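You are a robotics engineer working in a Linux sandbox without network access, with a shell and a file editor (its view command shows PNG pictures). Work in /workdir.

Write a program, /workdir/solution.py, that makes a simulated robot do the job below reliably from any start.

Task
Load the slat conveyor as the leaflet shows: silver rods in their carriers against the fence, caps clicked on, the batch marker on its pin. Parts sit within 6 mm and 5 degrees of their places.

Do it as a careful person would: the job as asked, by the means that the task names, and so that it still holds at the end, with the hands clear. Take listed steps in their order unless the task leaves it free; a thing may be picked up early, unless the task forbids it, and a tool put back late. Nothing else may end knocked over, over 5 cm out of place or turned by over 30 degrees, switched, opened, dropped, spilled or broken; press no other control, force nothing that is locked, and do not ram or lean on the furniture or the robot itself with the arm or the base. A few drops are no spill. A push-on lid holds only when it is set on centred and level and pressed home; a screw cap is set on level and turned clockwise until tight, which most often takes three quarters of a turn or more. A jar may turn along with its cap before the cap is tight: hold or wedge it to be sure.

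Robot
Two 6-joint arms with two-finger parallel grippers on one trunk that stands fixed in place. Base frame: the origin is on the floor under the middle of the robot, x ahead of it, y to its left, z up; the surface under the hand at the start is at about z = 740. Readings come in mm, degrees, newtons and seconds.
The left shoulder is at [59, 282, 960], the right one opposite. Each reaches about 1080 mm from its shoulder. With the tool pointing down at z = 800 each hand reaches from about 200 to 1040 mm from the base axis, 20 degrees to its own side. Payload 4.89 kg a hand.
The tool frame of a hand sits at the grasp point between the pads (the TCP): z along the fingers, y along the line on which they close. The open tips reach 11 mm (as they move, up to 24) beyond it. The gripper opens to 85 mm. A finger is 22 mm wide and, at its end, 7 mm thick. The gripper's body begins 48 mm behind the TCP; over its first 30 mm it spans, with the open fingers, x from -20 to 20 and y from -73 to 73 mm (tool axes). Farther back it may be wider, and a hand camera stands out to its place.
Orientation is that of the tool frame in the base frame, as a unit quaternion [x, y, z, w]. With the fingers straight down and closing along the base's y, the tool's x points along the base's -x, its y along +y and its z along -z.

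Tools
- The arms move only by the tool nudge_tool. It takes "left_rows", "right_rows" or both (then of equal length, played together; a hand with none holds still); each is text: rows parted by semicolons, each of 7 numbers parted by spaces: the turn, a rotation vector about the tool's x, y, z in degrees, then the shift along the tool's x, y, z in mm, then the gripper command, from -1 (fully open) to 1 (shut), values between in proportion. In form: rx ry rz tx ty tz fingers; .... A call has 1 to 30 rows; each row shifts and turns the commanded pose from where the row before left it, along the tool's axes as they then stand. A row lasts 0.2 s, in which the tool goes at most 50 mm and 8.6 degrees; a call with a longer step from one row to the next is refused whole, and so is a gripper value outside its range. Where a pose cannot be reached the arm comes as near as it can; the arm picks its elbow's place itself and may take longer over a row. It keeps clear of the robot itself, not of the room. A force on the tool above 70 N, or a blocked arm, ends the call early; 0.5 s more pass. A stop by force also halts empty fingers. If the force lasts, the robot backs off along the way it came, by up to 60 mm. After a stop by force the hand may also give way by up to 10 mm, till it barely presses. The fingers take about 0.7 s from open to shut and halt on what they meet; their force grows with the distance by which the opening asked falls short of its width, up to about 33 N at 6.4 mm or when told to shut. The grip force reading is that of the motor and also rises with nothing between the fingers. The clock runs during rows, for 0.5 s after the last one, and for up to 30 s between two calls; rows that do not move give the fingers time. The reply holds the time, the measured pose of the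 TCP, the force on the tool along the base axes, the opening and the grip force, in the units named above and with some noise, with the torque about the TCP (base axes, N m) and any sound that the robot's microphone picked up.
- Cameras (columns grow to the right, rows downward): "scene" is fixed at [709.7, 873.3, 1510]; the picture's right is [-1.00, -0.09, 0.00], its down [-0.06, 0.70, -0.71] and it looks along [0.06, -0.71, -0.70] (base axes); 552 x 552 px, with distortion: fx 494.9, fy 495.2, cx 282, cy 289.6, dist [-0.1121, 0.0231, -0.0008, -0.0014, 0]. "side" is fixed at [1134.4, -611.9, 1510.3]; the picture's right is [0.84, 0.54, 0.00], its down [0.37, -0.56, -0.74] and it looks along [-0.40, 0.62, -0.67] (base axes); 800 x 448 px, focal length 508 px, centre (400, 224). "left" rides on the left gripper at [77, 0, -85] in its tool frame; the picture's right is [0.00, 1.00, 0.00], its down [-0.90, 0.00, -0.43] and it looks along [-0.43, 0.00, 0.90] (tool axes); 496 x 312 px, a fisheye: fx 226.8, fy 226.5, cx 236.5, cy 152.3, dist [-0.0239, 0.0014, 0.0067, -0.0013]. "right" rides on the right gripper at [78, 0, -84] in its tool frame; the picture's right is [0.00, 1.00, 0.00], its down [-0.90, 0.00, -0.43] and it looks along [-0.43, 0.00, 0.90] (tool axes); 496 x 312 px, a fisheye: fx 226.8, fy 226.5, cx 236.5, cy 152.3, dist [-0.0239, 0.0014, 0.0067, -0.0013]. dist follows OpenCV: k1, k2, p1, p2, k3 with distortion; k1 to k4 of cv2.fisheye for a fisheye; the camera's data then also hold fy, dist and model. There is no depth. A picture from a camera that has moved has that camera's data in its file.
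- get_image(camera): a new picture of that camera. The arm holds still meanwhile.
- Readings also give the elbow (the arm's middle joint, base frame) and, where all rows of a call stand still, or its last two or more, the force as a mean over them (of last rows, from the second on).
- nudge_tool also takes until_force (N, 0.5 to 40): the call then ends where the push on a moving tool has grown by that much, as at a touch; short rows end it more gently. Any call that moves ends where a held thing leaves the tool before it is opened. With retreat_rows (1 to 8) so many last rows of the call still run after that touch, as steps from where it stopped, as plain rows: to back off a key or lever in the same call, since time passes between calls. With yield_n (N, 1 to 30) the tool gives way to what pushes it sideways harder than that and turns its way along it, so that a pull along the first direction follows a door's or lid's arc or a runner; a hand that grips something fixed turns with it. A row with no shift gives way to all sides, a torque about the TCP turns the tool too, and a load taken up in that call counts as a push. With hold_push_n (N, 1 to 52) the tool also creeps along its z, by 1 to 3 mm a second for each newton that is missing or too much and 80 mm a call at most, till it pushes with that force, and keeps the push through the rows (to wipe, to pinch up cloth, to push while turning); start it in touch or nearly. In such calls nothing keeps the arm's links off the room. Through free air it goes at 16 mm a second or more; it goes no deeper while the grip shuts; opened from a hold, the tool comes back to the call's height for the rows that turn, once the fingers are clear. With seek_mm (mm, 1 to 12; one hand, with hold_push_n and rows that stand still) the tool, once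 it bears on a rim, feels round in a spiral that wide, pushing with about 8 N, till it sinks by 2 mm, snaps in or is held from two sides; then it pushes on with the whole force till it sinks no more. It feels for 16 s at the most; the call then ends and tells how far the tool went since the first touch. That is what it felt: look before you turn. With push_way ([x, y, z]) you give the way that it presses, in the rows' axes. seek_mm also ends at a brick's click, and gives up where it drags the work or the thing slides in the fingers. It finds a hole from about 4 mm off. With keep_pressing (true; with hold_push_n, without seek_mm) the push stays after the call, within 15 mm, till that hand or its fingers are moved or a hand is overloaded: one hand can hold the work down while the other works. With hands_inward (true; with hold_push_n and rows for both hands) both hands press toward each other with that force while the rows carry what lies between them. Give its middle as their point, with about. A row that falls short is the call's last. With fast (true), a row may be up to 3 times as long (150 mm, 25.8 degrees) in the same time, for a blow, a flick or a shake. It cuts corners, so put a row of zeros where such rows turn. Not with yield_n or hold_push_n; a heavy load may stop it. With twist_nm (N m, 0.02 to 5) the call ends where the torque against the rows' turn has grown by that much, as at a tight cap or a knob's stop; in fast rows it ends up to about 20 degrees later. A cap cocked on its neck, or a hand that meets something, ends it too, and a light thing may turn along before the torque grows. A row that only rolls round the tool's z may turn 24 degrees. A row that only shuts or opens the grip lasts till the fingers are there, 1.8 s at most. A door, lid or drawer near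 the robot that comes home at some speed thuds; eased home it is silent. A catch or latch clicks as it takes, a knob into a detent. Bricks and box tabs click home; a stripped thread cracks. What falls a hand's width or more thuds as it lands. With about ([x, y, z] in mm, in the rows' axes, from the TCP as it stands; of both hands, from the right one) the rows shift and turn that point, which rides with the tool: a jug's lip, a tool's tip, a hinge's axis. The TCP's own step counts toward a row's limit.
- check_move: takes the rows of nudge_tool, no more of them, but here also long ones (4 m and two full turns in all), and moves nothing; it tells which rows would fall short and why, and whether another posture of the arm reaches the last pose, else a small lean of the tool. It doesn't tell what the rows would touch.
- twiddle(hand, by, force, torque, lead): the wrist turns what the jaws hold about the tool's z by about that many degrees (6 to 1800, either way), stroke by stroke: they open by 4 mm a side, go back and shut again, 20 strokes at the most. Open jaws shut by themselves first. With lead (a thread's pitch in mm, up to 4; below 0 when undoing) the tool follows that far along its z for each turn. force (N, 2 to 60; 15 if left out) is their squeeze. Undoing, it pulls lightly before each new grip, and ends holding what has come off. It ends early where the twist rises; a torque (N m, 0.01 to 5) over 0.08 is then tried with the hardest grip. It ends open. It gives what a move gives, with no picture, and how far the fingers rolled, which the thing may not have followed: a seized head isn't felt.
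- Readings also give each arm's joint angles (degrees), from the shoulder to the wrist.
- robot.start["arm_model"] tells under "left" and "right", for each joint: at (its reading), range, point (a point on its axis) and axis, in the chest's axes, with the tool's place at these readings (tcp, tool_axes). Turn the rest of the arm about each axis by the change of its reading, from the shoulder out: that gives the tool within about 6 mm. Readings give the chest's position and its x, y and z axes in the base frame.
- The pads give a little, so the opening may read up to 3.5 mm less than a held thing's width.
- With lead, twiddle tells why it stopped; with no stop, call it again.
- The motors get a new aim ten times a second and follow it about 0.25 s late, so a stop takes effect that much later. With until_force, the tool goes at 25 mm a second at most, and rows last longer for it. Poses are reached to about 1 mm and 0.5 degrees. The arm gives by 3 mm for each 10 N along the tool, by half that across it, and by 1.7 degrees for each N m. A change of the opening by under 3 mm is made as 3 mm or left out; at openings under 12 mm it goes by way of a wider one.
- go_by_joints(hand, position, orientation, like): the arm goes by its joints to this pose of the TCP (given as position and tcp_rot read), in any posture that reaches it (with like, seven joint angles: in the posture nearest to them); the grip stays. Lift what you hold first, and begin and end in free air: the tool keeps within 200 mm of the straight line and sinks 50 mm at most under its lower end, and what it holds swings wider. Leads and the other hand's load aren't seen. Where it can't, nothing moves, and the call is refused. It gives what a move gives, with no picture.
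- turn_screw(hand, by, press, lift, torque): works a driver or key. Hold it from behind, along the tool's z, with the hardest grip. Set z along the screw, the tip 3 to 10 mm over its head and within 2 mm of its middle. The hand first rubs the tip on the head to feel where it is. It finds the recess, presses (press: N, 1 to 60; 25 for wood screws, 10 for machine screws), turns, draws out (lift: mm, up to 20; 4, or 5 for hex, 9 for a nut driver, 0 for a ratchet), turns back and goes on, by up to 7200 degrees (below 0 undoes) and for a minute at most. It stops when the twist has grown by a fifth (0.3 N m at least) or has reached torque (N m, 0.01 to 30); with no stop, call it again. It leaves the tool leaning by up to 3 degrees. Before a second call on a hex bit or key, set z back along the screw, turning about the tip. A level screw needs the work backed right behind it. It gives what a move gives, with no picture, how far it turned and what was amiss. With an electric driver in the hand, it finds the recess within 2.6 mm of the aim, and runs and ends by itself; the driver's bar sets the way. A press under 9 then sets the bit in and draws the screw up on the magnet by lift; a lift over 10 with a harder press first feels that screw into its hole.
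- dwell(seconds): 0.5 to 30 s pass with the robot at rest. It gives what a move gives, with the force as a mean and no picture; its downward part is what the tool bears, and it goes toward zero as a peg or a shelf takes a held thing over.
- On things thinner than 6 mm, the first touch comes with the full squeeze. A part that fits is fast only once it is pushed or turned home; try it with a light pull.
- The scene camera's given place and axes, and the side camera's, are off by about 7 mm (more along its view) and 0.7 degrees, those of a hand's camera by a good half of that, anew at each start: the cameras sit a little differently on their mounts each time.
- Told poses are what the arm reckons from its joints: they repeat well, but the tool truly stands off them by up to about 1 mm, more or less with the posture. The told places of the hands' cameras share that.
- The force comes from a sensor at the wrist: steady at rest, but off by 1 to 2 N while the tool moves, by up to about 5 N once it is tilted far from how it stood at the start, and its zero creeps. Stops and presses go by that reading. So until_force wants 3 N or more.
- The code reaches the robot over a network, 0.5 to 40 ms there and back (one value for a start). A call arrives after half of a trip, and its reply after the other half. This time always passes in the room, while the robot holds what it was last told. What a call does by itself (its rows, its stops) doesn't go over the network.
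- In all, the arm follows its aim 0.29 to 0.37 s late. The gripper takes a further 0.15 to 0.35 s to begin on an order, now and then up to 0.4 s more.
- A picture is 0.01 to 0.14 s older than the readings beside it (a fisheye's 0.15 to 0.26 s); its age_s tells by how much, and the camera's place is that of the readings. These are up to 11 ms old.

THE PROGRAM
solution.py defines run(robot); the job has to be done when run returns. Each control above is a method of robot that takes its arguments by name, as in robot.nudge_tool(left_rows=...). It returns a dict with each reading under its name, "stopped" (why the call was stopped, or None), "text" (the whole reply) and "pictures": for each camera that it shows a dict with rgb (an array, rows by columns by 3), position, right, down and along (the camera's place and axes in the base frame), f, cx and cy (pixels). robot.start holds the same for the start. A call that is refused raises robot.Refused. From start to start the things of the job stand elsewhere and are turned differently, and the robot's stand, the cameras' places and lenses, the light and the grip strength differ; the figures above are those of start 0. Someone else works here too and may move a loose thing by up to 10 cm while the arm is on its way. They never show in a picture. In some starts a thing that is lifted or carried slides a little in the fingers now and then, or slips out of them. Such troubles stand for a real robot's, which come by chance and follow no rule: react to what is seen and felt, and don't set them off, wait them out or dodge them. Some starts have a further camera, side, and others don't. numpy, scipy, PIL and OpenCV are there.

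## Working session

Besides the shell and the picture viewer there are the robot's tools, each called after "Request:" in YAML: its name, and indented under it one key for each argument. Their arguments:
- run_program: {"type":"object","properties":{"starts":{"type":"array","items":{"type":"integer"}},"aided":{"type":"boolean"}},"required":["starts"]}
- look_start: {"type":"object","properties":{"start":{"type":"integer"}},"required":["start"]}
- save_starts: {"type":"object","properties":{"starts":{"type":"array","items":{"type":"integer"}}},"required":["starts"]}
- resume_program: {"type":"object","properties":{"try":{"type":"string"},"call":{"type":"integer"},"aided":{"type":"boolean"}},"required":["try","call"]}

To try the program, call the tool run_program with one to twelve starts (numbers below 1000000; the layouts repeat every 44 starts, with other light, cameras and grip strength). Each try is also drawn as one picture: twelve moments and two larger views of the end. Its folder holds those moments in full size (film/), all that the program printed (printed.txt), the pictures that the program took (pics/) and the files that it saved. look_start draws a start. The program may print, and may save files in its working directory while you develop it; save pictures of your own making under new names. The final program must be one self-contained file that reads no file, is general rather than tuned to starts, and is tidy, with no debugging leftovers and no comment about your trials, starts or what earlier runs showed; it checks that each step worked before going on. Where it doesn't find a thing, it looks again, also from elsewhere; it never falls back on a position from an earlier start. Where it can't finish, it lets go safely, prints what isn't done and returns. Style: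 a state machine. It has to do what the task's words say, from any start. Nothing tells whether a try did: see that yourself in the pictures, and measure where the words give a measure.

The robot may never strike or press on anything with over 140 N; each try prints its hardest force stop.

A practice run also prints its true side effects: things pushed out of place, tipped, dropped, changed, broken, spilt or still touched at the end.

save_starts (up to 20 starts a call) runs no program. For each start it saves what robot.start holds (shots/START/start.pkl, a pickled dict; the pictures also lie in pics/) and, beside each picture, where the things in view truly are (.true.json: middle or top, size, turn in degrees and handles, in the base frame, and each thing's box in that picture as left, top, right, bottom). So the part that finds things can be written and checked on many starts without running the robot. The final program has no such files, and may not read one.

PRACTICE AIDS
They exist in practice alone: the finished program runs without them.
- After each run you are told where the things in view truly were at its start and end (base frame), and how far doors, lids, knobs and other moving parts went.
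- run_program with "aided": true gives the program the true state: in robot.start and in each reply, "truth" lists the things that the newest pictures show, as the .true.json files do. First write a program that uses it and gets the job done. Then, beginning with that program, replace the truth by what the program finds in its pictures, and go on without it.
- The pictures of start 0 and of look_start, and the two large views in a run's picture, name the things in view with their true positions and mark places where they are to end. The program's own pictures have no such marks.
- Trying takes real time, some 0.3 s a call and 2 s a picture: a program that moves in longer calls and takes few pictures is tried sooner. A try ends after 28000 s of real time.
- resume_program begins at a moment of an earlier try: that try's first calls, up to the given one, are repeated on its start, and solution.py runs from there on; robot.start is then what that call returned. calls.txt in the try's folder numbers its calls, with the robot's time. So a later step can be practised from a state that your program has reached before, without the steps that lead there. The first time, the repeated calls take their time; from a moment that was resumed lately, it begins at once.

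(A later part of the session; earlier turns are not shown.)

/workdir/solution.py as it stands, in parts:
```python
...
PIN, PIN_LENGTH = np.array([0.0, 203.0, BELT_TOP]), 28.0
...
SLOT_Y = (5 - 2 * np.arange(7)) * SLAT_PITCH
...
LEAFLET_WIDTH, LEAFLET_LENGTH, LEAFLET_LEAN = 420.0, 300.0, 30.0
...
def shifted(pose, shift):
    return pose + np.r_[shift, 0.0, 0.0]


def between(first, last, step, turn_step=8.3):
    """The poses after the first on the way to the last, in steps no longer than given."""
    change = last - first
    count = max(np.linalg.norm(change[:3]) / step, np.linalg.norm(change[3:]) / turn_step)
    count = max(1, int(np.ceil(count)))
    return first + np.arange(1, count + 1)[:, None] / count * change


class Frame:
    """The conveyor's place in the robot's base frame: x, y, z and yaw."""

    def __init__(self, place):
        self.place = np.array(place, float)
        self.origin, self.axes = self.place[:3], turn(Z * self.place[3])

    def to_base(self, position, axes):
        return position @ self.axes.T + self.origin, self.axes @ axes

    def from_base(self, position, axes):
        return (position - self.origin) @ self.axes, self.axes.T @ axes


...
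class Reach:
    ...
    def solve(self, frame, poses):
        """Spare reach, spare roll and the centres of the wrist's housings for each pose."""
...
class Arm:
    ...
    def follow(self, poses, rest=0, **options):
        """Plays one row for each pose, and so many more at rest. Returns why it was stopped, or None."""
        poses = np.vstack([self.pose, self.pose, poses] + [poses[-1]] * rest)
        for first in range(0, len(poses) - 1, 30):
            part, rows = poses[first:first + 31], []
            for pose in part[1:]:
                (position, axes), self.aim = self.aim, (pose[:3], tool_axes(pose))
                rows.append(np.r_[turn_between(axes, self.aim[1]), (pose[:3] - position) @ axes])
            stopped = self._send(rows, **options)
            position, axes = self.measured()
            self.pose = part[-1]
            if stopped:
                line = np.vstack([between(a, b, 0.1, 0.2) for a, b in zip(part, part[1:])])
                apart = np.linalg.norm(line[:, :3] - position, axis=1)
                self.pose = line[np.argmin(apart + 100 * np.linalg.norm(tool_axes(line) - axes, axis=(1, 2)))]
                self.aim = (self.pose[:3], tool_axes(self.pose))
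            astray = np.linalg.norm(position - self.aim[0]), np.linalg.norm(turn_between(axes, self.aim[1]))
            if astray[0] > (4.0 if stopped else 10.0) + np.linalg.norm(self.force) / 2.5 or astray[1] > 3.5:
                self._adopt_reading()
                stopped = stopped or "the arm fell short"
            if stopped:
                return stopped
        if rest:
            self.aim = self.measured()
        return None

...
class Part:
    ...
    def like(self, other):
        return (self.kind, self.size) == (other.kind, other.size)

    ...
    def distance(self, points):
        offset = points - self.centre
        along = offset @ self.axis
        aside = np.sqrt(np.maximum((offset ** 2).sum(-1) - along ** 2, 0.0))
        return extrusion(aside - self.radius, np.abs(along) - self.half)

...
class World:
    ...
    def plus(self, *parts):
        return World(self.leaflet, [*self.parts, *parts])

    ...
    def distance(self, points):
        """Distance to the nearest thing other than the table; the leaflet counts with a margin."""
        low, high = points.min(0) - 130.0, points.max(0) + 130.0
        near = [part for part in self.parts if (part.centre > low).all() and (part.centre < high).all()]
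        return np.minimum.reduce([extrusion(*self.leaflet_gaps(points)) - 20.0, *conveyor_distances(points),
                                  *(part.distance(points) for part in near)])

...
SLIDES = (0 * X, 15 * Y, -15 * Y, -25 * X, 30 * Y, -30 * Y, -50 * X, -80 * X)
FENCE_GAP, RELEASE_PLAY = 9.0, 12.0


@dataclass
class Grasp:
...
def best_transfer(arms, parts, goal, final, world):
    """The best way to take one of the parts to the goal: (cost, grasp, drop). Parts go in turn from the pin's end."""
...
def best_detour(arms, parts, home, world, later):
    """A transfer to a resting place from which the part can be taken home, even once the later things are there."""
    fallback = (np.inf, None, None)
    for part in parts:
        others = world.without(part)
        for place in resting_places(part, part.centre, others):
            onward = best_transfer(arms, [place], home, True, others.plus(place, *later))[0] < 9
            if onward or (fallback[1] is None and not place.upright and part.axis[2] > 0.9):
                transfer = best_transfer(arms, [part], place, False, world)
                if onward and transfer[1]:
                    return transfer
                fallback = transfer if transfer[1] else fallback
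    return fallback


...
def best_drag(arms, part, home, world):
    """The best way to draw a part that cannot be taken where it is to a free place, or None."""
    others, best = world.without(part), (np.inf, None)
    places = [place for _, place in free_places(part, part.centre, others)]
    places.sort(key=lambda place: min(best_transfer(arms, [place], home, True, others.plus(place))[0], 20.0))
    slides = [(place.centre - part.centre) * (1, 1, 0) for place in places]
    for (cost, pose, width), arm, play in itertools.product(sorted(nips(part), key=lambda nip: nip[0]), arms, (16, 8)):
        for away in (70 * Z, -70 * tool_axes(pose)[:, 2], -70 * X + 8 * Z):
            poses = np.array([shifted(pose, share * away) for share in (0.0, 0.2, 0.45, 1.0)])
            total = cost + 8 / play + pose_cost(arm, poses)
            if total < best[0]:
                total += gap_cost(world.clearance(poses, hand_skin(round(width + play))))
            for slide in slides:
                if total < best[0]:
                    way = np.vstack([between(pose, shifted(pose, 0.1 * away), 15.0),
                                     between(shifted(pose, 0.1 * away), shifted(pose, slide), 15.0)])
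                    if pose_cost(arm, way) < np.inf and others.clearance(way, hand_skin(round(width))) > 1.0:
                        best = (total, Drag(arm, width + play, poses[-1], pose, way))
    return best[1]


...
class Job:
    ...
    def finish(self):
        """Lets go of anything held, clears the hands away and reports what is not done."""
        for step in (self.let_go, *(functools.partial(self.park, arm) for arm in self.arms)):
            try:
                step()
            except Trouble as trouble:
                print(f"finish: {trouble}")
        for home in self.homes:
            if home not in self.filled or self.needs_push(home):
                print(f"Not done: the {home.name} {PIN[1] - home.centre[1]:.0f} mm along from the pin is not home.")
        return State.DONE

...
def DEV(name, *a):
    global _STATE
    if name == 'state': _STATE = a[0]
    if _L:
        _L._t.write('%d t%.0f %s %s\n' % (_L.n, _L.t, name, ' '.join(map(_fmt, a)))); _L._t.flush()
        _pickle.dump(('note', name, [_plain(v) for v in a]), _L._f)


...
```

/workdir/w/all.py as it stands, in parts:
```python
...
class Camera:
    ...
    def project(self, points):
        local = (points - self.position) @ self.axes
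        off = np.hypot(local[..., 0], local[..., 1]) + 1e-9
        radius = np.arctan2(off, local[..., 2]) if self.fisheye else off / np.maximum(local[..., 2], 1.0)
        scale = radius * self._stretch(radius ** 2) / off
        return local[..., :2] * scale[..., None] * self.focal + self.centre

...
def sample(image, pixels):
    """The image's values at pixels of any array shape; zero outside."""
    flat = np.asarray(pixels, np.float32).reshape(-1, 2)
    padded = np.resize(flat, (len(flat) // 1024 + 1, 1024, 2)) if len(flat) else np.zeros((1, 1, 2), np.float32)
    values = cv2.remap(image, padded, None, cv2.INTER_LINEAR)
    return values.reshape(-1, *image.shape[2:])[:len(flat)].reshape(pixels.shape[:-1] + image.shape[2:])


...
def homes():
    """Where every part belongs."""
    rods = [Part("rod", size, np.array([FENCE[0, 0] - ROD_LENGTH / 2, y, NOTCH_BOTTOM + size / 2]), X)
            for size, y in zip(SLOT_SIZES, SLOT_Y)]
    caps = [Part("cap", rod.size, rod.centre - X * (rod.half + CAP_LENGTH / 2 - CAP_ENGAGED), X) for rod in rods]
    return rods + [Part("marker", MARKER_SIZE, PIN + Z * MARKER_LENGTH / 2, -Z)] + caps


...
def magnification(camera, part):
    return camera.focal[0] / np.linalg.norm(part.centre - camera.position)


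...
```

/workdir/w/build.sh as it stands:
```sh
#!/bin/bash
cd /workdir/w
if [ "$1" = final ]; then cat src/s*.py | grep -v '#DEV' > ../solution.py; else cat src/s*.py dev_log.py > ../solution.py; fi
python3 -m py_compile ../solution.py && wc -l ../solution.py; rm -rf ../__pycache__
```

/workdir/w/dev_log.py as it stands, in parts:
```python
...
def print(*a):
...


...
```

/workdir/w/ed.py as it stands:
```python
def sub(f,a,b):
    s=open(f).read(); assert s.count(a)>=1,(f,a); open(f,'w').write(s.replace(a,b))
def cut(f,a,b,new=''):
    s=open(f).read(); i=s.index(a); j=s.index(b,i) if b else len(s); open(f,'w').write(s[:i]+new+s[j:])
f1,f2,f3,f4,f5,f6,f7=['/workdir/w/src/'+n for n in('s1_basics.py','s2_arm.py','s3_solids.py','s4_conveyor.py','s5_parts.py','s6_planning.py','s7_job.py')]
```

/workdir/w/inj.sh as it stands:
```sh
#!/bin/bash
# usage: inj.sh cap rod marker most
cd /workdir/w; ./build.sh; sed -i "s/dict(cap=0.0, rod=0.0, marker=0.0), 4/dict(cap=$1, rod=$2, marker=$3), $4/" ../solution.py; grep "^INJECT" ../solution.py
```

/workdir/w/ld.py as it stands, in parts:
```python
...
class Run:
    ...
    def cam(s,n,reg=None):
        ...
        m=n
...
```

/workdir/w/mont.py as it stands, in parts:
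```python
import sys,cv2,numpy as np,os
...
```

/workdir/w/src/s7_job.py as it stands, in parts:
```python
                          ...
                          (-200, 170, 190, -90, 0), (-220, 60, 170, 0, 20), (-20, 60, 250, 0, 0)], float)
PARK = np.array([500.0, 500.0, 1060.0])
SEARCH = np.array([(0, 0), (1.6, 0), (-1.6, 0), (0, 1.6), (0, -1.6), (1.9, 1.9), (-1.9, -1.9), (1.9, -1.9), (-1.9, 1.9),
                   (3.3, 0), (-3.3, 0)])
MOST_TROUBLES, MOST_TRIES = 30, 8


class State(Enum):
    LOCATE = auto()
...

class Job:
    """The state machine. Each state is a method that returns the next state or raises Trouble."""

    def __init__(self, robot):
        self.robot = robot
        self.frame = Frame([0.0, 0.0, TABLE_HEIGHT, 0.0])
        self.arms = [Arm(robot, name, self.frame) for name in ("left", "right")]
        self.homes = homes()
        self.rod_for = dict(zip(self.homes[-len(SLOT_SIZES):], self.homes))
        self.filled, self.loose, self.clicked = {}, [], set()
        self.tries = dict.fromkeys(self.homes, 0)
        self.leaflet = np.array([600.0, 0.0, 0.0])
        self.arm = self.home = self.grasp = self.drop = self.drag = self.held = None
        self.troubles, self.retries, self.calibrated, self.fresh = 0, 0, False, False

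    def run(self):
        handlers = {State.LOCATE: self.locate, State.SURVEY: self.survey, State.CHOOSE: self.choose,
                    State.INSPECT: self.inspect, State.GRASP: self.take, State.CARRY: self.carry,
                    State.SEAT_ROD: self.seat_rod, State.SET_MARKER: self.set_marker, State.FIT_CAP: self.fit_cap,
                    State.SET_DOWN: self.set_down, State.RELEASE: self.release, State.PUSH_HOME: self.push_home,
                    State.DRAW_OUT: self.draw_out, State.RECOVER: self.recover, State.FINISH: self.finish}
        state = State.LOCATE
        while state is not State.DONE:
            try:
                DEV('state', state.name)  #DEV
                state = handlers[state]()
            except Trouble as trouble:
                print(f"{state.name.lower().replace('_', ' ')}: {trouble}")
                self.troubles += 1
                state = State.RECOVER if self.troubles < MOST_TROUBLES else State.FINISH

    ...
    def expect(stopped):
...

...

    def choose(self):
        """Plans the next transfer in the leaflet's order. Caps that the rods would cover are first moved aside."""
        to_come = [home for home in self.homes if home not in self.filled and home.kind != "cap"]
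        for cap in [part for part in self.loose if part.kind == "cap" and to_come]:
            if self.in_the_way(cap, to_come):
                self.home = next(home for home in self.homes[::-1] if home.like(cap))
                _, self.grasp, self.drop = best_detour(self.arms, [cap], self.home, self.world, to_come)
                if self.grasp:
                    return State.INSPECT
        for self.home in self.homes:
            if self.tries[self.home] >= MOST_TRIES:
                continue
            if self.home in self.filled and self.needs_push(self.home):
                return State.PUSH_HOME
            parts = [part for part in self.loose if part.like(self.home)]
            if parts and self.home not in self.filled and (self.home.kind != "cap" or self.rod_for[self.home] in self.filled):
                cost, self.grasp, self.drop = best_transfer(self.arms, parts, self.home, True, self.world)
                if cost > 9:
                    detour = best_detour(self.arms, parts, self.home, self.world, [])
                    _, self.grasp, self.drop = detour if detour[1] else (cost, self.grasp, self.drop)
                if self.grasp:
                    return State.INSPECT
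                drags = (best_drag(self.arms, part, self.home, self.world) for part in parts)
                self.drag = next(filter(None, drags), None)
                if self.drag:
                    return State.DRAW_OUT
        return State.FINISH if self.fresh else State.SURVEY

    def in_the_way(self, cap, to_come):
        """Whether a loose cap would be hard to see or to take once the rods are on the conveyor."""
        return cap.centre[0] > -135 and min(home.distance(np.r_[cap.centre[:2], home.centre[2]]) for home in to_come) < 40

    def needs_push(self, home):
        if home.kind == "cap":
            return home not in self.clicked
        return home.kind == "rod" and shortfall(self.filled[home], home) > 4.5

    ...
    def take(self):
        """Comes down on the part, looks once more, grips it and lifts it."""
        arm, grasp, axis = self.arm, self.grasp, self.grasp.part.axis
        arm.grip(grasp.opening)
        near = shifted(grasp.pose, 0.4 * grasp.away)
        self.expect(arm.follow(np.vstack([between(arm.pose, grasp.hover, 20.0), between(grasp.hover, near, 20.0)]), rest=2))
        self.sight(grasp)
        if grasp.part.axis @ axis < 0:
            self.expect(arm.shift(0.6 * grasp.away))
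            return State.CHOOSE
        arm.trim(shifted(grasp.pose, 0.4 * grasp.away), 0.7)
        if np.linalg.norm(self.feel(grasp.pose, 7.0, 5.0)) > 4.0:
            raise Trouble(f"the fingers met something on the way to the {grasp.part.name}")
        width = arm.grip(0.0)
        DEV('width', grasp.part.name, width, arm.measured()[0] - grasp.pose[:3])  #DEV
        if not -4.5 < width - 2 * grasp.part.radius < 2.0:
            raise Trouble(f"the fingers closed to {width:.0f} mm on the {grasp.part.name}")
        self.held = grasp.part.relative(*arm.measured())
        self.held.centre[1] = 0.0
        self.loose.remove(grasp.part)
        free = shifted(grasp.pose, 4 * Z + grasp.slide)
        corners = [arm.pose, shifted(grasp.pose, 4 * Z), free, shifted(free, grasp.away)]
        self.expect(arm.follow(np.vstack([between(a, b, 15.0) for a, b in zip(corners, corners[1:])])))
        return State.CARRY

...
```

```bash
cd /workdir/w; python3 - <<'E'
from ld import *
R=Run('023_start134');last=None
for n,(nm,kw,r) in enumerate(R.L):
    for x in r.get('truth') or []:
        if 'yellow' in x['name'] and abs(x['centre'][1]+45)<8 and x['centre'][2]>830:
            s=(x['centre'],x['yaw'],x['tilt'],r.get('heard'))
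            if s!=last: print(n,nm,s);last=s;xx=x
print(xx)
h=homes()[13];ims=[]
for n in [m for m in range(len(R.L)) if R.L[m][0]=='get_image'][-6:]:
    c=R.cam(n);u,v=c.project(h.centre+X*15).astype(int);k=int(45*magnification(c,h))
    if sample(c.usable,np.array([[u,v]]))[0]>0:
        im=cv2.copyMakeBorder(c.rgb,200,200,200,200,0);ims.append(cv2.resize(im[v+200-k:v+200+k,u+200-k:u+200+k,::-1],(300,300),interpolation=cv2.INTER_CUBIC))
cv2.imwrite('m1.png',np.hstack(ims))
E
python3 a8.py 023_start135 023_start139 023_start144 023_start145 | cut -c1-200; ls ../runs/023_start134/film | tail -4
```

```text
411 nudge_tool ([643.0, -51.0, 838.0], -180.0, 0, None)
412 nudge_tool ([758.0, -44.0, 849.0], 79.0, 90, None)
414 nudge_tool ([771.0, -45.0, 847.0], 85.0, 90, None)
417 nudge_tool ([770.0, -44.0, 848.0], 85.0, 90, None)
418 nudge_tool ([771.0, -45.0, 847.0], 84.0, 90, None)
419 nudge_tool ([792.0, -45.0, 847.0], 96.0, 90, None)
420 nudge_tool ([793.0, -44.0, 847.0], 92.0, 90, 'snap')
421 nudge_tool ([793.0, -45.0, 847.0], 63.0, 90, None)
422 nudge_tool ([793.0, -45.0, 847.0], 82.0, 90, None)
443 nudge_tool ([793.0, -45.0, 847.0], 82.0, 90, 'snap')
444 nudge_tool ([793.0, -45.0, 847.0], 82.0, 90, None)
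{'name': 'yellow rod cap', 'centre': [793.0, -45.0, 847.0], 'size': [34.0, 34.0, 18.0], 'yaw': 82.0, 'tilt': 90, 'foot_top_z': [830.0, 864.0]}
== 023_start135
    28 detour blue cap [-111.   83.    9.] [ 0.  0. -1.] -> [-190.   75.    9.] [-0. -0. -1.]
42 carry nat blue cap [-111.   83.    9.] hand [-175.   75.   79.] -> [([-226.0, 121.0, 9.0], [-0.0, -0.0, 1.0], np.float64(0.7))]
    72 detour red cap [-96.  14.   9.] [ 0.  0. -1.] -> [-190.   50.    9.] [-0. -0. -1.]
    378 PRINT ['grasp: the red cap is no longer where it was']
    431 detour blue cap [-225.  121.    9.] [-0. -0.  1.] -> [-215.   175.    13.5] [0.5 0.9 0. ]
== 023_start139
261 grasp nat red cap [-261.  141.    9.] hand [-253.  141.  111.] -> [([-261.0, 140.0, 9.0], [0.0, 0.0, -1.0], np.float64(1.5))]
== 023_start144
    28 detour yellow cap [-135.   33.    9.] [ 0.  0. -1.] -> [-240. -175.    9.] [-0. -0. -1.]
    290 PRINT ['grasp: the yellow cap is no longer where it was']
406 fit c nat yellow cap [-154. -203.    9.] hand [-155. -144.  115.] -> [([-178.0, -149.0, 9.0], [-0.0, -0.0, 1.0], np.float64(0.8))]
    436 detour yellow cap [-178. -149.    9.] [-0. -0.  1.] -> [-190. -225.   17.] [ 0.5 -0.9  0. ]
== 023_start145
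    28 detour yellow cap [-118.  -51.    9.] [ 0.  0. -1.] -> [-190.  -50.    9.] [-0. -0. -1.]
    180 detour 32 mm rod [ -94. -485.   16.] [-1.   0.2  0. ] -> [ -90. -450.   16.] [1. 0. 0.]
266 carry nat marker [-13. 399.  31.] hand [-57. 288. 147.] -> [([-56.0, 337.0, 31.0], [0.0, 0.0, -1.0], np.float64(0.6))]
08_499s.png
09_616s.png
10_805s.png
11_879s.png
```

View /workdir/w/m1.png

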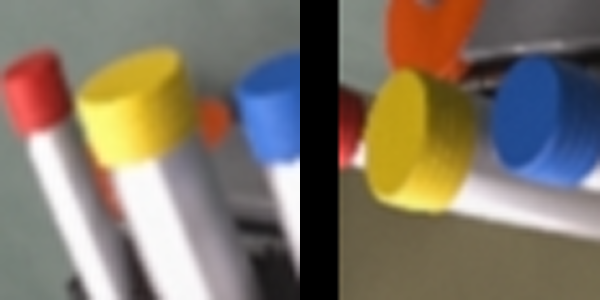

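```bash
cd /workdir/w; ./build.sh final; awk 'length>120{print FILENAME":"FNR": "$0}' src/s*.py | grep -v '#DEV'; python3 -m pyflakes ../solution.py 2>&1 | head; python3 - <<'E'
import ast,re,collections
s=open('/workdir/solution.py').read();t=ast.parse(s)
words=collections.Counter(re.findall(r'[A-Za-z_]\w*',s))
names=set()
for n in ast.walk(t):
    if isinstance(n,(ast.FunctionDef,ast.ClassDef)): names.add(n.name)
    if isinstance(n,ast.Name) and isinstance(n.ctx,ast.Store): names.add(n.id)
    if isinstance(n,ast.Attribute) and isinstance(n.ctx,ast.Store): names.add(n.attr)
    if isinstance(n,ast.alias): names.add(n.asname or n.name)
print('used once:',[n for n in names if words[n]<2])
for f in ast.walk(t):
    if isinstance(f,ast.FunctionDef):
        st={n.id for n in ast.walk(f) if isinstance(n,ast.Name) and isinstance(n.ctx,ast.Store)}|{a.arg for a in f.args.args}
        ld={n.id for n in ast.walk(f) if isinstance(n,ast.Name) and isinstance(n.ctx,ast.Load)}
        u=st-ld-{'_','self'}
        if u: print(f.name,u)
print(re.findall(r'.*(?:DEV|dbg|truth|open\(|pickle).*',s))
E
```

```text
1894 ../solution.py
src/s4_conveyor.py:76:         rim += [(across, up) for across in np.linspace(20 - half, half - 20, 8) for up in (inset, LEAFLET_LENGTH - inset)]
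src/s5_parts.py:21:         weights = np.linalg.solve(basis[plain].T @ basis[plain] + np.diag([1e-3, 5, 5, 5]), basis[plain].T @ tints[plain])
src/s5_parts.py:177:     """Above 0 if this end of the cap is flat, below 0 if it has a bright rim round a dark wall, None if it is hidden."""
src/s6_planning.py:138:             poses = np.array([shifted(grasp.pose, 4 * Z + slide + share * grasp.away) for share in (0, 0.2, 0.4, 0.7, 1)])
src/s6_planning.py:182:     spots = spots[(spots[:, 0] - abs(part.axis[0]) * part.half > -280) & ((spots[:, 0] < -170) | (abs(spots[:, 1]) > 290))]
src/s7_job.py:263:             if parts and self.home not in self.filled and (self.home.kind != "cap" or self.rod_for[self.home] in self.filled):
src/s7_job.py:278:         return cap.centre[0] > -135 and min(home.distance(np.r_[cap.centre[:2], home.centre[2]]) for home in to_come) < 40
src/s7_job.py:316:         self.expect(arm.follow(np.vstack([between(arm.pose, grasp.hover, 20.0), between(grasp.hover, near, 20.0)]), rest=2))
python3.13: No module named pyflakes
used once: []
[]
```

```bash
cd /workdir/w; python3 - <<'E'
from ed import *
sub(f4,"""        rim += [(across, up) for across in np.linspace(20 - half, half - 20, 8) for up in (inset, LEAFLET_LENGTH - inset)]
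""","""        rim += itertools.product(np.linspace(20 - half, half - 20, 8), (inset, LEAFLET_LENGTH - inset))
""")
sub(f5,"""        weights = np.linalg.solve(basis[plain].T @ basis[plain] + np.diag([1e-3, 5, 5, 5]), basis[plain].T @ tints[plain])
""","""        used = basis[plain]
        weights = np.linalg.solve(used.T @ used + np.diag([1e-3, 5, 5, 5]), used.T @ tints[plain])
""")
sub(f5,"below 0 if it has a bright rim round a dark wall, None if it is hidden.","below 0 if it has a bright rim round a dark wall, None if hidden.")
sub(f6,"""            poses = np.array([shifted(grasp.pose, 4 * Z + slide + share * grasp.away) for share in (0, 0.2, 0.4, 0.7, 1)])
""","""            free = shifted(grasp.pose, 4 * Z + slide)
            poses = np.array([shifted(free, share * grasp.away) for share in (0, 0.2, 0.4, 0.7, 1)])
""")
sub(f6,"""    spots = spots[(spots[:, 0] - abs(part.axis[0]) * part.half > -280) & ((spots[:, 0] < -170) | (abs(spots[:, 1]) > 290))]
""","""    on_table = spots[:, 0] - abs(part.axis[0]) * part.half > -280
    spots = spots[on_table & ((spots[:, 0] < -170) | (abs(spots[:, 1]) > 290))]
""")
cut(f7,"    def choose(self):","    def needs_push(",'''    def choose(self):
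        """Plans the next transfer in the leaflet's order. Caps that the rods would cover are first moved aside."""
        to_come = [home for home in self.homes if home not in self.filled and home.kind != "cap"]
        for cap in [part for part in self.loose if part.kind == "cap" and covered(part, to_come)]:
            self.home = next(home for home in self.homes[::-1] if home.like(cap))
            _, self.grasp, self.drop = best_detour(self.arms, [cap], self.home, self.world, to_come)
            if self.grasp:
                return State.INSPECT
        for home in self.homes:
            state = self.plan_for(home) if self.tries[home] < MOST_TRIES else None
            if state:
                self.home = home
                return state
        return State.FINISH if self.fresh else State.SURVEY

    def plan_for(self, home):
        """Plans what this home needs next. Returns the state that begins it, or None."""
        if home in self.filled:
            return State.PUSH_HOME if self.needs_push(home) else None
        parts = [part for part in self.loose if part.like(home)]
        if not parts or (home.kind == "cap" and self.rod_for[home] not in self.filled):
            return None
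        cost, self.grasp, self.drop = best_transfer(self.arms, parts, home, True, self.world)
        if cost > AWKWARD:
            _, grasp, drop = best_detour(self.arms, parts, home, self.world, [])
            if grasp:
                self.grasp, self.drop = grasp, drop
        if self.grasp:
            return State.INSPECT
        self.drag = next(filter(None, (best_drag(self.arms, part, home, self.world) for part in parts)), None)
        return State.DRAW_OUT if self.drag else None

''')
sub(f7,'''class Job:
''','''def covered(cap, to_come):
    """Whether a loose cap would be hard to see or to take once these homes are filled."""
    return cap.centre[0] > -135 and any(home.distance(np.r_[cap.centre[:2], home.centre[2]]) < 40 for home in to_come)


class Job:
''')
sub(f6,"FENCE_GAP, RELEASE_PLAY = 9.0, 12.0\n","FENCE_GAP, RELEASE_PLAY = 9.0, 12.0\n# A transfer that costs more than this is made by way of a resting place, if there is one.\nAWKWARD = 9.0\n")
sub(f6,"others.plus(place, *later))[0] < 9","others.plus(place, *later))[0] < AWKWARD")
sub(f7,"""        near = shifted(grasp.pose, 0.4 * grasp.away)
        self.expect(arm.follow(np.vstack([between(arm.pose, grasp.hover, 20.0), between(grasp.hover, near, 20.0)]), rest=2))
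""","""        self.expect(arm.follow(through([arm.pose, grasp.hover, shifted(grasp.pose, 0.4 * grasp.away)], 20.0), rest=2))
""")
sub(f7,"""        corners = [arm.pose, shifted(grasp.pose, 4 * Z), free, shifted(free, grasp.away)]
        self.expect(arm.follow(np.vstack([between(a, b, 15.0) for a, b in zip(corners, corners[1:])])))
""","""        self.expect(arm.follow(through([arm.pose, shifted(grasp.pose, 4 * Z), free, shifted(free, grasp.away)], 15.0)))
""")
sub(f1,'''class Frame:
''','''def through(corners, step, turn_step=8.3):
    """The poses after the first on the way through all the corners."""
    return np.vstack([between(first, last, step, turn_step) for first, last in zip(corners, corners[1:])])


class Frame:
''')
sub(f2,"line = np.vstack([between(a, b, 0.1, 0.2) for a, b in zip(part, part[1:])])","line = through(part, 0.1, 0.2)")
sub(f6,"""                    way = np.vstack([between(pose, shifted(pose, 0.1 * away), 15.0),
                                     between(shifted(pose, 0.1 * away), shifted(pose, slide), 15.0)])
""","""                    way = through([pose, shifted(pose, 0.1 * away), shifted(pose, slide)], 15.0)
""")
sub(f7,"        self.leaflet = np.array([600.0, 0.0, 0.0])\n","        self.leaflet = UNSEEN\n")
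sub(f7,"PARK = np.array([500.0, 500.0, 1060.0])\n","""# Where the left hand waits, in the base frame, and where the leaflet counts as standing until it is found.
PARK = np.array([500.0, 500.0, 1060.0])
UNSEEN = np.array([600.0, 0.0, 0.0])
# Offsets that are tried in turn when a cap or the marker meets the rim of its neck or pin.
""")
sub(f7,"MOST_TROUBLES, MOST_TRIES = 30, 8\n","""MOST_TROUBLES, MOST_TRIES = 30, 8
# A fit that breaks down on a useless picture is dealt with like any other trouble.
TROUBLES = (Trouble, ValueError, IndexError)
""")
sub(f7,"except Trouble as trouble:","except TROUBLES as trouble:")
E
./build.sh final; awk 'length>120{print FILENAME":"FNR": "$0}' ../solution.py; grep -n "def run" -A16 src/s7_job.py | head -24
```

```text
1911 ../solution.py
83:    def run(self):
84-        handlers = {State.LOCATE: self.locate, State.SURVEY: self.survey, State.CHOOSE: self.choose,
85-                    State.INSPECT: self.inspect, State.GRASP: self.take, State.CARRY: self.carry,
86-                    State.SEAT_ROD: self.seat_rod, State.SET_MARKER: self.set_marker, State.FIT_CAP: self.fit_cap,
87-                    State.SET_DOWN: self.set_down, State.RELEASE: self.release, State.PUSH_HOME: self.push_home,
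88-                    State.DRAW_OUT: self.draw_out, State.RECOVER: self.recover, State.FINISH: self.finish}
89-        state = State.LOCATE
90-        while state is not State.DONE:
91-            try:
92-                DEV('state', state.name)  #DEV
93-                state = handlers[state]()
94-            except TROUBLES as trouble:
95-                print(f"{state.name.lower().replace('_', ' ')}: {trouble}")
96-                self.troubles += 1
97-                state = State.RECOVER if self.troubles < MOST_TROUBLES else State.FINISH
98-
99-    # ---- moving and looking
--
548:def run(robot):
549-    Job(robot).run()
```

```bash
cd /workdir/w; python3 - <<'E'
from ed import *
sub(f7,"""            _, self.grasp, self.drop = best_detour(self.arms, [cap], self.home, self.world, to_come)
            if self.grasp:
""","""            _, self.grasp, self.drop = best_detour(self.arms, [cap], self.home, self.world, to_come)
            if self.grasp and self.tries[self.home] < MOST_TRIES // 2:
""")
E
./inj.sh 0 0 0.6 4
```

```text
2012 ../solution.py
INJECT, INJECT_MOST = dict(cap=0, rod=0, marker=0.6), 4
```

Request:
run_program:
  starts: [147,148,149,150,151,177]
  aided: true

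```text
start 147: the program ran to its end; ended at 1115 s after 591 calls; force stops 0; side effects: none; picture: runs/024_start147/film.png
truly, at the start (base frame, mm): medium silver rod middle [745.0, -338.0, 752.0], turned -88.0 degrees; thin silver rod middle [855.0, 510.0, 750.0], turned -103.0 degrees; thick silver rod middle [745.0, 308.0, 756.0], turned 85.0 degrees; thin silver rod middle [758.0, -285.0, 750.0], turned 85.0 degrees; medium silver rod middle [757.0, 383.0, 752.0], turned -87.0 degrees; thick silver rod middle [831.0, -444.0, 756.0], turned 125.0 degrees; thin silver rod middle [720.0, 231.0, 750.0], turned -90.0 degrees; batch marker middle [1066.0, 314.0, 771.0], turned -133.0 degrees; blue rod cap middle [752.0, 82.0, 749.0], turned -4.0 degrees; red rod cap middle [674.0, -124.0, 749.0], turned -32.0 degrees; yellow rod cap middle [727.0, -85.0, 749.0], turned 162.0 degrees; red rod cap middle [674.0, 75.0, 749.0], turned -38.0 degrees; blue rod cap middle [646.0, -174.0, 749.0], turned 152.0 degrees; yellow rod cap middle [765.0, 15.0, 749.0], turned -7.0 degrees; red rod cap middle [643.0, 122.0, 749.0], turned -145.0 degrees
truly, at the end (base frame, mm): medium silver rod middle [876.0, -87.0, 843.0], turned -90.0 degrees; thin silver rod middle [876.0, 87.0, 841.0], turned -90.0 degrees; thick silver rod middle [876.0, 29.0, 847.0], turned -90.0 degrees; thin silver rod middle [876.0, -203.0, 841.0], turned -90.0 degrees; medium silver rod middle [876.0, 145.0, 843.0], turned -90.0 degrees; thick silver rod middle [876.0, -145.0, 847.0], turned -90.0 degrees; thin silver rod middle [876.0, -29.0, 841.0], turned -90.0 degrees; batch marker middle [908.0, 203.0, 846.0], turned -123.0 degrees; blue rod cap middle [793.0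, 145.0, 843.0], turned -90.0 degrees; red rod cap middle [793.0, -202.0, 841.0], turned -90.0 degrees; yellow rod cap middle [793.0, 29.0, 847.0], turned -90.0 degrees; red rod cap middle [793.0, -30.0, 841.0], turned -90.0 degrees; blue rod cap middle [793.0, -87.0, 843.0], turned 90.0 degrees; yellow rod cap middle [793.0, -145.0, 847.0], turned 90.0 degrees; red rod cap middle [793.0, 86.0, 841.0], turned -90.0 degrees
[231] grasp: a move ended early (injected drop)
[271] grasp: a move ended early (injected drop)
[312] grasp: a move ended early (injected drop)
[352] grasp: a move ended early (injected drop)

start 148: the program ran to its end; ended at 1044 s after 580 calls; force stops 0; side effects: none; picture: runs/024_start148/film.png
truly, at the start (base frame, mm): medium silver rod middle [723.0, -361.0, 752.0], turned -112.0 degrees; thin silver rod middle [655.0, 449.0, 750.0], turned -64.0 degrees; thick silver rod middle [707.0, 306.0, 756.0], turned 83.0 degrees; thin silver rod middle [708.0, -265.0, 750.0], turned 84.0 degrees; medium silver rod middle [692.0, 368.0, 752.0], turned -87.0 degrees; thick silver rod middle [764.0, -454.0, 756.0], turned 89.0 degrees; thin silver rod middle [679.0, 246.0, 750.0], turned -89.0 degrees; batch marker middle [863.0, 310.0, 771.0], turned -77.0 degrees; blue rod cap middle [698.0, 106.0, 749.0], turned 75.0 degrees; red rod cap middle [657.0, -164.0, 749.0], turned -68.0 degrees; yellow rod cap middle [678.0, -94.0, 749.0], turned 83.0 degrees; red rod cap middle [582.0, 62.0, 749.0], turned -154.0 degrees; blue rod cap middle [693.0, -3.0, 749.0], turned 164.0 degrees; yellow rod cap middle [636.0, 10.0, 749.0], turned 21.0 degrees; red rod cap middle [578.0, -99.0, 749.0], turned 154.0 degrees
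truly, at the end (base frame, mm): medium silver rod middle [826.0, -87.0, 843.0], turned -90.0 degrees; thin silver rod middle [826.0, 88.0, 841.0], turned -90.0 degrees; thick silver rod middle [826.0, 29.0, 847.0], turned -90.0 degrees; thin silver rod middle [825.0, -203.0, 841.0], turned -90.0 degrees; medium silver rod middle [826.0, 145.0, 843.0], turned -90.0 degrees; thick silver rod middle [826.0, -145.0, 847.0], turned -90.0 degrees; thin silver rod middle [826.0, -29.0, 841.0], turned -90.0 degrees; batch marker middle [1091.0, 675.0, 754.0], turned 40.0 degrees; blue rod cap middle [743.0, 145.0, 843.0], turned -90.0 degrees; red rod cap middle [742.0, -203.0, 841.0], turned 90.0 degrees; yellow rod cap middle [743.0, -144.0, 847.0], turned -90.0 degrees; red rod cap middle [743.0, 87.0, 841.0], turned -90.0 degrees; blue rod cap middle [743.0, -87.0, 843.0], turned -90.0 degrees; yellow rod cap middle [743.0, 30.0, 847.0], turned 90.0 degrees; red rod cap middle [743.0, -29.0, 841.0], turned 90.0 degrees
[237] carry: a move ended early (injected drop)
[348] grasp: the yellow cap is no longer where it was
[580] Not done: the marker 0 mm along from the pin is not home.

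start 149: the program ran to its end; ended at 934 s after 492 calls; force stops 0; side effects: none; picture: runs/024_start149/film.png
truly, at the start (base frame, mm): medium silver rod middle [812.0, -345.0, 752.0], turned -90.0 degrees; thin silver rod middle [813.0, 503.0, 750.0], turned -118.0 degrees; thick silver rod middle [703.0, 302.0, 756.0], turned 88.0 degrees; thin silver rod middle [763.0, -231.0, 750.0], turned 117.0 degrees; medium silver rod middle [805.0, 376.0, 752.0], turned -91.0 degrees; thick silver rod middle [723.0, -427.0, 756.0], turned 66.0 degrees; thin silver rod middle [733.0, 223.0, 750.0], turned -96.0 degrees; batch marker middle [851.0, 307.0, 771.0], turned 69.0 degrees; blue rod cap middle [729.0, 75.0, 749.0], turned 105.0 degrees; red rod cap middle [643.0, 70.0, 749.0], turned 64.0 degrees; yellow rod cap middle [635.0, -200.0, 749.0], turned -91.0 degrees; red rod cap middle [632.0, 158.0, 749.0], turned 51.0 degrees; blue rod cap middle [666.0, -120.0, 749.0], turned -18.0 degrees; yellow rod cap middle [753.0, -65.0, 749.0], turned -168.0 degrees; red rod cap middle [632.0, -39.0, 749.0], turned -70.0 degrees
truly, at the end (base frame, mm): medium silver rod middle [876.0, -86.0, 843.0], turned -90.0 degrees; thin silver rod middle [876.0, 87.0, 841.0], turned -90.0 degrees; thick silver rod middle [876.0, 30.0, 847.0], turned -90.0 degrees; thin silver rod middle [876.0, -203.0, 841.0], turned -90.0 degrees; medium silver rod middle [876.0, 145.0, 843.0], turned -90.0 degrees; thick silver rod middle [876.0, -145.0, 847.0], turned -90.0 degrees; thin silver rod middle [876.0, -30.0, 841.0], turned -90.0 degrees; batch marker middle [907.0, 203.0, 846.0], turned -78.0 degrees; blue rod cap middle [793.0, 144.0, 843.0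], turned -90.0 degrees; red rod cap middle [793.0, -30.0, 841.0], turned 90.0 degrees; yellow rod cap middle [793.0, 30.0, 847.0], turned -90.0 degrees; red rod cap middle [793.0, 87.0, 841.0], turned 90.0 degrees; blue rod cap middle [793.0, -86.0, 843.0], turned -90.0 degrees; yellow rod cap middle [793.0, -145.0, 847.0], turned -90.0 degrees; red rod cap middle [793.0, -203.0, 841.0], turned -90.0 degrees
[211] grasp: a move ended early (injected drop)
[251] grasp: a move ended early (injected drop)

start 150: the program ran to its end; ended at 1152 s after 620 calls; force stops 0; side effects: none; picture: runs/024_start150/film.png
truly, at the start (base frame, mm): medium silver rod middle [665.0, -278.0, 752.0], turned -90.0 degrees; thin silver rod middle [686.0, 531.0, 750.0], turned -55.0 degrees; thick silver rod middle [656.0, 355.0, 756.0], turned 87.0 degrees; thin silver rod middle [752.0, -221.0, 750.0], turned 90.0 degrees; medium silver rod middle [651.0, 424.0, 752.0], turned -89.0 degrees; thick silver rod middle [714.0, -358.0, 756.0], turned 80.0 degrees; thin silver rod middle [655.0, 296.0, 750.0], turned -92.0 degrees; batch marker middle [898.0, 361.0, 771.0], turned -152.0 degrees; blue rod cap middle [675.0, 107.0, 749.0], turned -66.0 degrees; red rod cap middle [564.0, 99.0, 749.0], turned 91.0 degrees; yellow rod cap middle [625.0, -129.0, 749.0], turned -4.0 degrees; red rod cap middle [725.0, 109.0, 749.0], turned 102.0 degrees; blue rod cap middle [628.0, -61.0, 749.0], turned 178.0 degrees; yellow rod cap middle [758.0, -10.0, 749.0], turned -95.0 degrees; red rod cap middle [696.0, 53.0, 749.0], turned -167.0 degrees
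truly, at the end (base frame, mm): medium silver rod middle [826.0, -37.0, 843.0], turned -90.0 degrees; thin silver rod middle [826.0, 137.0, 841.0], turned -90.0 degrees; thick silver rod middle [826.0, 79.0, 847.0], turned -90.0 degrees; thin silver rod middle [826.0, -153.0, 841.0], turned -90.0 degrees; medium silver rod middle [826.0, 195.0, 843.0], turned -90.0 degrees; thick silver rod middle [826.0, -96.0, 847.0], turned -90.0 degrees; thin silver rod middle [826.0, 21.0, 841.0], turned -90.0 degrees; batch marker middle [858.0, 253.0, 846.0], turned -133.0 degrees; blue rod cap middle [743.0, 194.0, 843.0], turned 90.0 degrees; red rod cap middle [743.0, 137.0, 841.0], turned 90.0 degrees; yellow rod cap middle [743.0, -95.0, 847.0], turned -90.0 degrees; red rod cap middle [743.0, 21.0, 841.0], turned 90.0 degrees; blue rod cap middle [743.0, -37.0, 843.0], turned 90.0 degrees; yellow rod cap middle [743.0, 79.0, 847.0], turned 90.0 degrees; red rod cap middle [743.0, -153.0, 841.0], turned 90.0 degrees
[248] grasp: a move ended early (injected drop)
[288] grasp: a move ended early (injected drop)
[333] carry: a move ended early (injected drop)
[378] grasp: a move ended early (injected drop)

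start 151: the program ran to its end; ended at 1226 s after 676 calls; force stops 0; side effects: none; picture: runs/024_start151/film.png
truly, at the start (base frame, mm): medium silver rod middle [782.0, -348.0, 752.0], turned -100.0 degrees; thin silver rod middle [735.0, 482.0, 750.0], turned -70.0 degrees; thick silver rod middle [680.0, 304.0, 756.0], turned 94.0 degrees; thin silver rod middle [727.0, -274.0, 750.0], turned 84.0 degrees; medium silver rod middle [662.0, 384.0, 752.0], turned -88.0 degrees; thick silver rod middle [729.0, -440.0, 756.0], turned 112.0 degrees; thin silver rod middle [705.0, 237.0, 750.0], turned -85.0 degrees; batch marker middle [884.0, 342.0, 771.0], turned -137.0 degrees; blue rod cap middle [661.0, -12.0, 749.0], turned -139.0 degrees; red rod cap middle [652.0, -88.0, 749.0], turned 70.0 degrees; yellow rod cap middle [606.0, -186.0, 749.0], turned -129.0 degrees; red rod cap middle [639.0, 167.0, 749.0], turned 77.0 degrees; blue rod cap middle [715.0, 9.0, 749.0], turned 39.0 degrees; yellow rod cap middle [670.0, 80.0, 749.0], turned 81.0 degrees; red rod cap middle [587.0, -134.0, 749.0], turned -95.0 degrees
truly, at the end (base frame, mm): medium silver rod middle [826.0, -87.0, 843.0], turned -90.0 degrees; thin silver rod middle [826.0, 87.0, 841.0], turned -90.0 degrees; thick silver rod middle [826.0, 29.0, 847.0], turned -90.0 degrees; thin silver rod middle [826.0, -202.0, 841.0], turned -90.0 degrees; medium silver rod middle [826.0, 145.0, 843.0], turned -90.0 degrees; thick silver rod middle [826.0, -146.0, 847.0], turned -90.0 degrees; thin silver rod middle [826.0, -28.0, 841.0], turned -90.0 degrees; batch marker middle [857.0, 203.0, 846.0], turned 51.0 degrees; blue rod cap middle [743.0, 144.0, 843.0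], turned -90.0 degrees; red rod cap middle [743.0, -202.0, 841.0], turned 90.0 degrees; yellow rod cap middle [743.0, -146.0, 847.0], turned -90.0 degrees; red rod cap middle [743.0, 86.0, 841.0], turned 90.0 degrees; blue rod cap middle [743.0, -87.0, 843.0], turned -90.0 degrees; yellow rod cap middle [743.0, 29.0, 847.0], turned -90.0 degrees; red rod cap middle [743.0, -28.0, 841.0], turned -90.0 degrees
[241] grasp: a move ended early (injected drop)
[281] grasp: a move ended early (injected drop)
[321] grasp: a move ended early (injected drop)
[361] grasp: a move ended early (injected drop)
[459] grasp: the blue cap is no longer where it was

start 177: the program ran to its end; ended at 812 s after 458 calls; force stops 0; side effects: none; picture: runs/024_start177/film.png
truly, at the start (base frame, mm): medium silver rod middle [786.0, -414.0, 752.0], turned -81.0 degrees; thin silver rod middle [819.0, 402.0, 750.0], turned -97.0 degrees; thick silver rod middle [746.0, 247.0, 756.0], turned 90.0 degrees; thin silver rod middle [755.0, -315.0, 750.0], turned 78.0 degrees; medium silver rod middle [831.0, 318.0, 752.0], turned -79.0 degrees; thick silver rod middle [808.0, -500.0, 756.0], turned 86.0 degrees; thin silver rod middle [786.0, 195.0, 750.0], turned -95.0 degrees; batch marker middle [1072.0, 359.0, 771.0], turned 174.0 degrees; blue rod cap middle [697.0, 97.0, 749.0], turned 79.0 degrees; red rod cap middle [696.0, -94.0, 749.0], turned -118.0 degrees; yellow rod cap middle [745.0, -244.0, 749.0], turned -49.0 degrees; red rod cap middle [774.0, 139.0, 749.0], turned 173.0 degrees; blue rod cap middle [767.0, -175.0, 749.0], turned -71.0 degrees; yellow rod cap middle [800.0, -100.0, 749.0], turned 6.0 degrees; red rod cap middle [755.0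, 31.0, 749.0], turned 154.0 degrees
truly, at the end (base frame, mm): medium silver rod middle [926.0, -137.0, 843.0], turned -90.0 degrees; thin silver rod middle [926.0, 36.0, 841.0], turned -90.0 degrees; thick silver rod middle [926.0, -21.0, 847.0], turned -90.0 degrees; thin silver rod middle [926.0, -253.0, 841.0], turned -90.0 degrees; medium silver rod middle [926.0, 94.0, 843.0], turned -90.0 degrees; thick silver rod middle [926.0, -195.0, 847.0], turned -90.0 degrees; thin silver rod middle [926.0, -80.0, 841.0], turned -90.0 degrees; batch marker middle [959.0, 153.0, 846.0], turned 171.0 degrees; blue rod cap middle [843.0, 94.0, 843.0], turned 90.0 degrees; red rod cap middle [843.0, -79.0, 841.0], turned -90.0 degrees; yellow rod cap middle [843.0, -195.0, 847.0], turned -90.0 degrees; red rod cap middle [843.0, 36.0, 841.0], turned 90.0 degrees; blue rod cap middle [843.0, -137.0, 843.0], turned 90.0 degrees; yellow rod cap middle [843.0, -21.0, 847.0], turned 90.0 degrees; red rod cap middle [843.0, -253.0, 841.0], turned -90.0 degrees
[225] grasp: a move ended early (injected drop)
```

```bash
cd /workdir/w; python3 - <<'E'
from ed import *
sub(f7,"""                print(f"Not done: the {home.name} {PIN[1] - home.centre[1]:.0f} mm along from the pin is not home.")
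""","""                place = "its pin" if home.kind == "marker" else f"carrier {list(SLOT_Y).index(home.centre[1]) + 1}"
                print(f"Not done: the {home.name} is not home at {place}.")
""")
E
./build.sh final; awk 'length>120{print FILENAME":"FNR": "$0}' ../solution.py; grep -c -E "DEV|dbg|truth" ../solution.py; cd ..; python3 -B -c "
import solution as s
print([list(s.SLOT_Y).index(h.centre[1])+1 for h in s.homes() if h.kind!='marker'])"; cp solution.py w/final_v1.py; md5sum solution.py
```

```text
1912 ../solution.py
0
[1, 2, 3, 4, 5, 6, 7, 1, 2, 3, 4, 5, 6, 7]
eeb22820cce852f41184c5437bcecca4  solution.py
```

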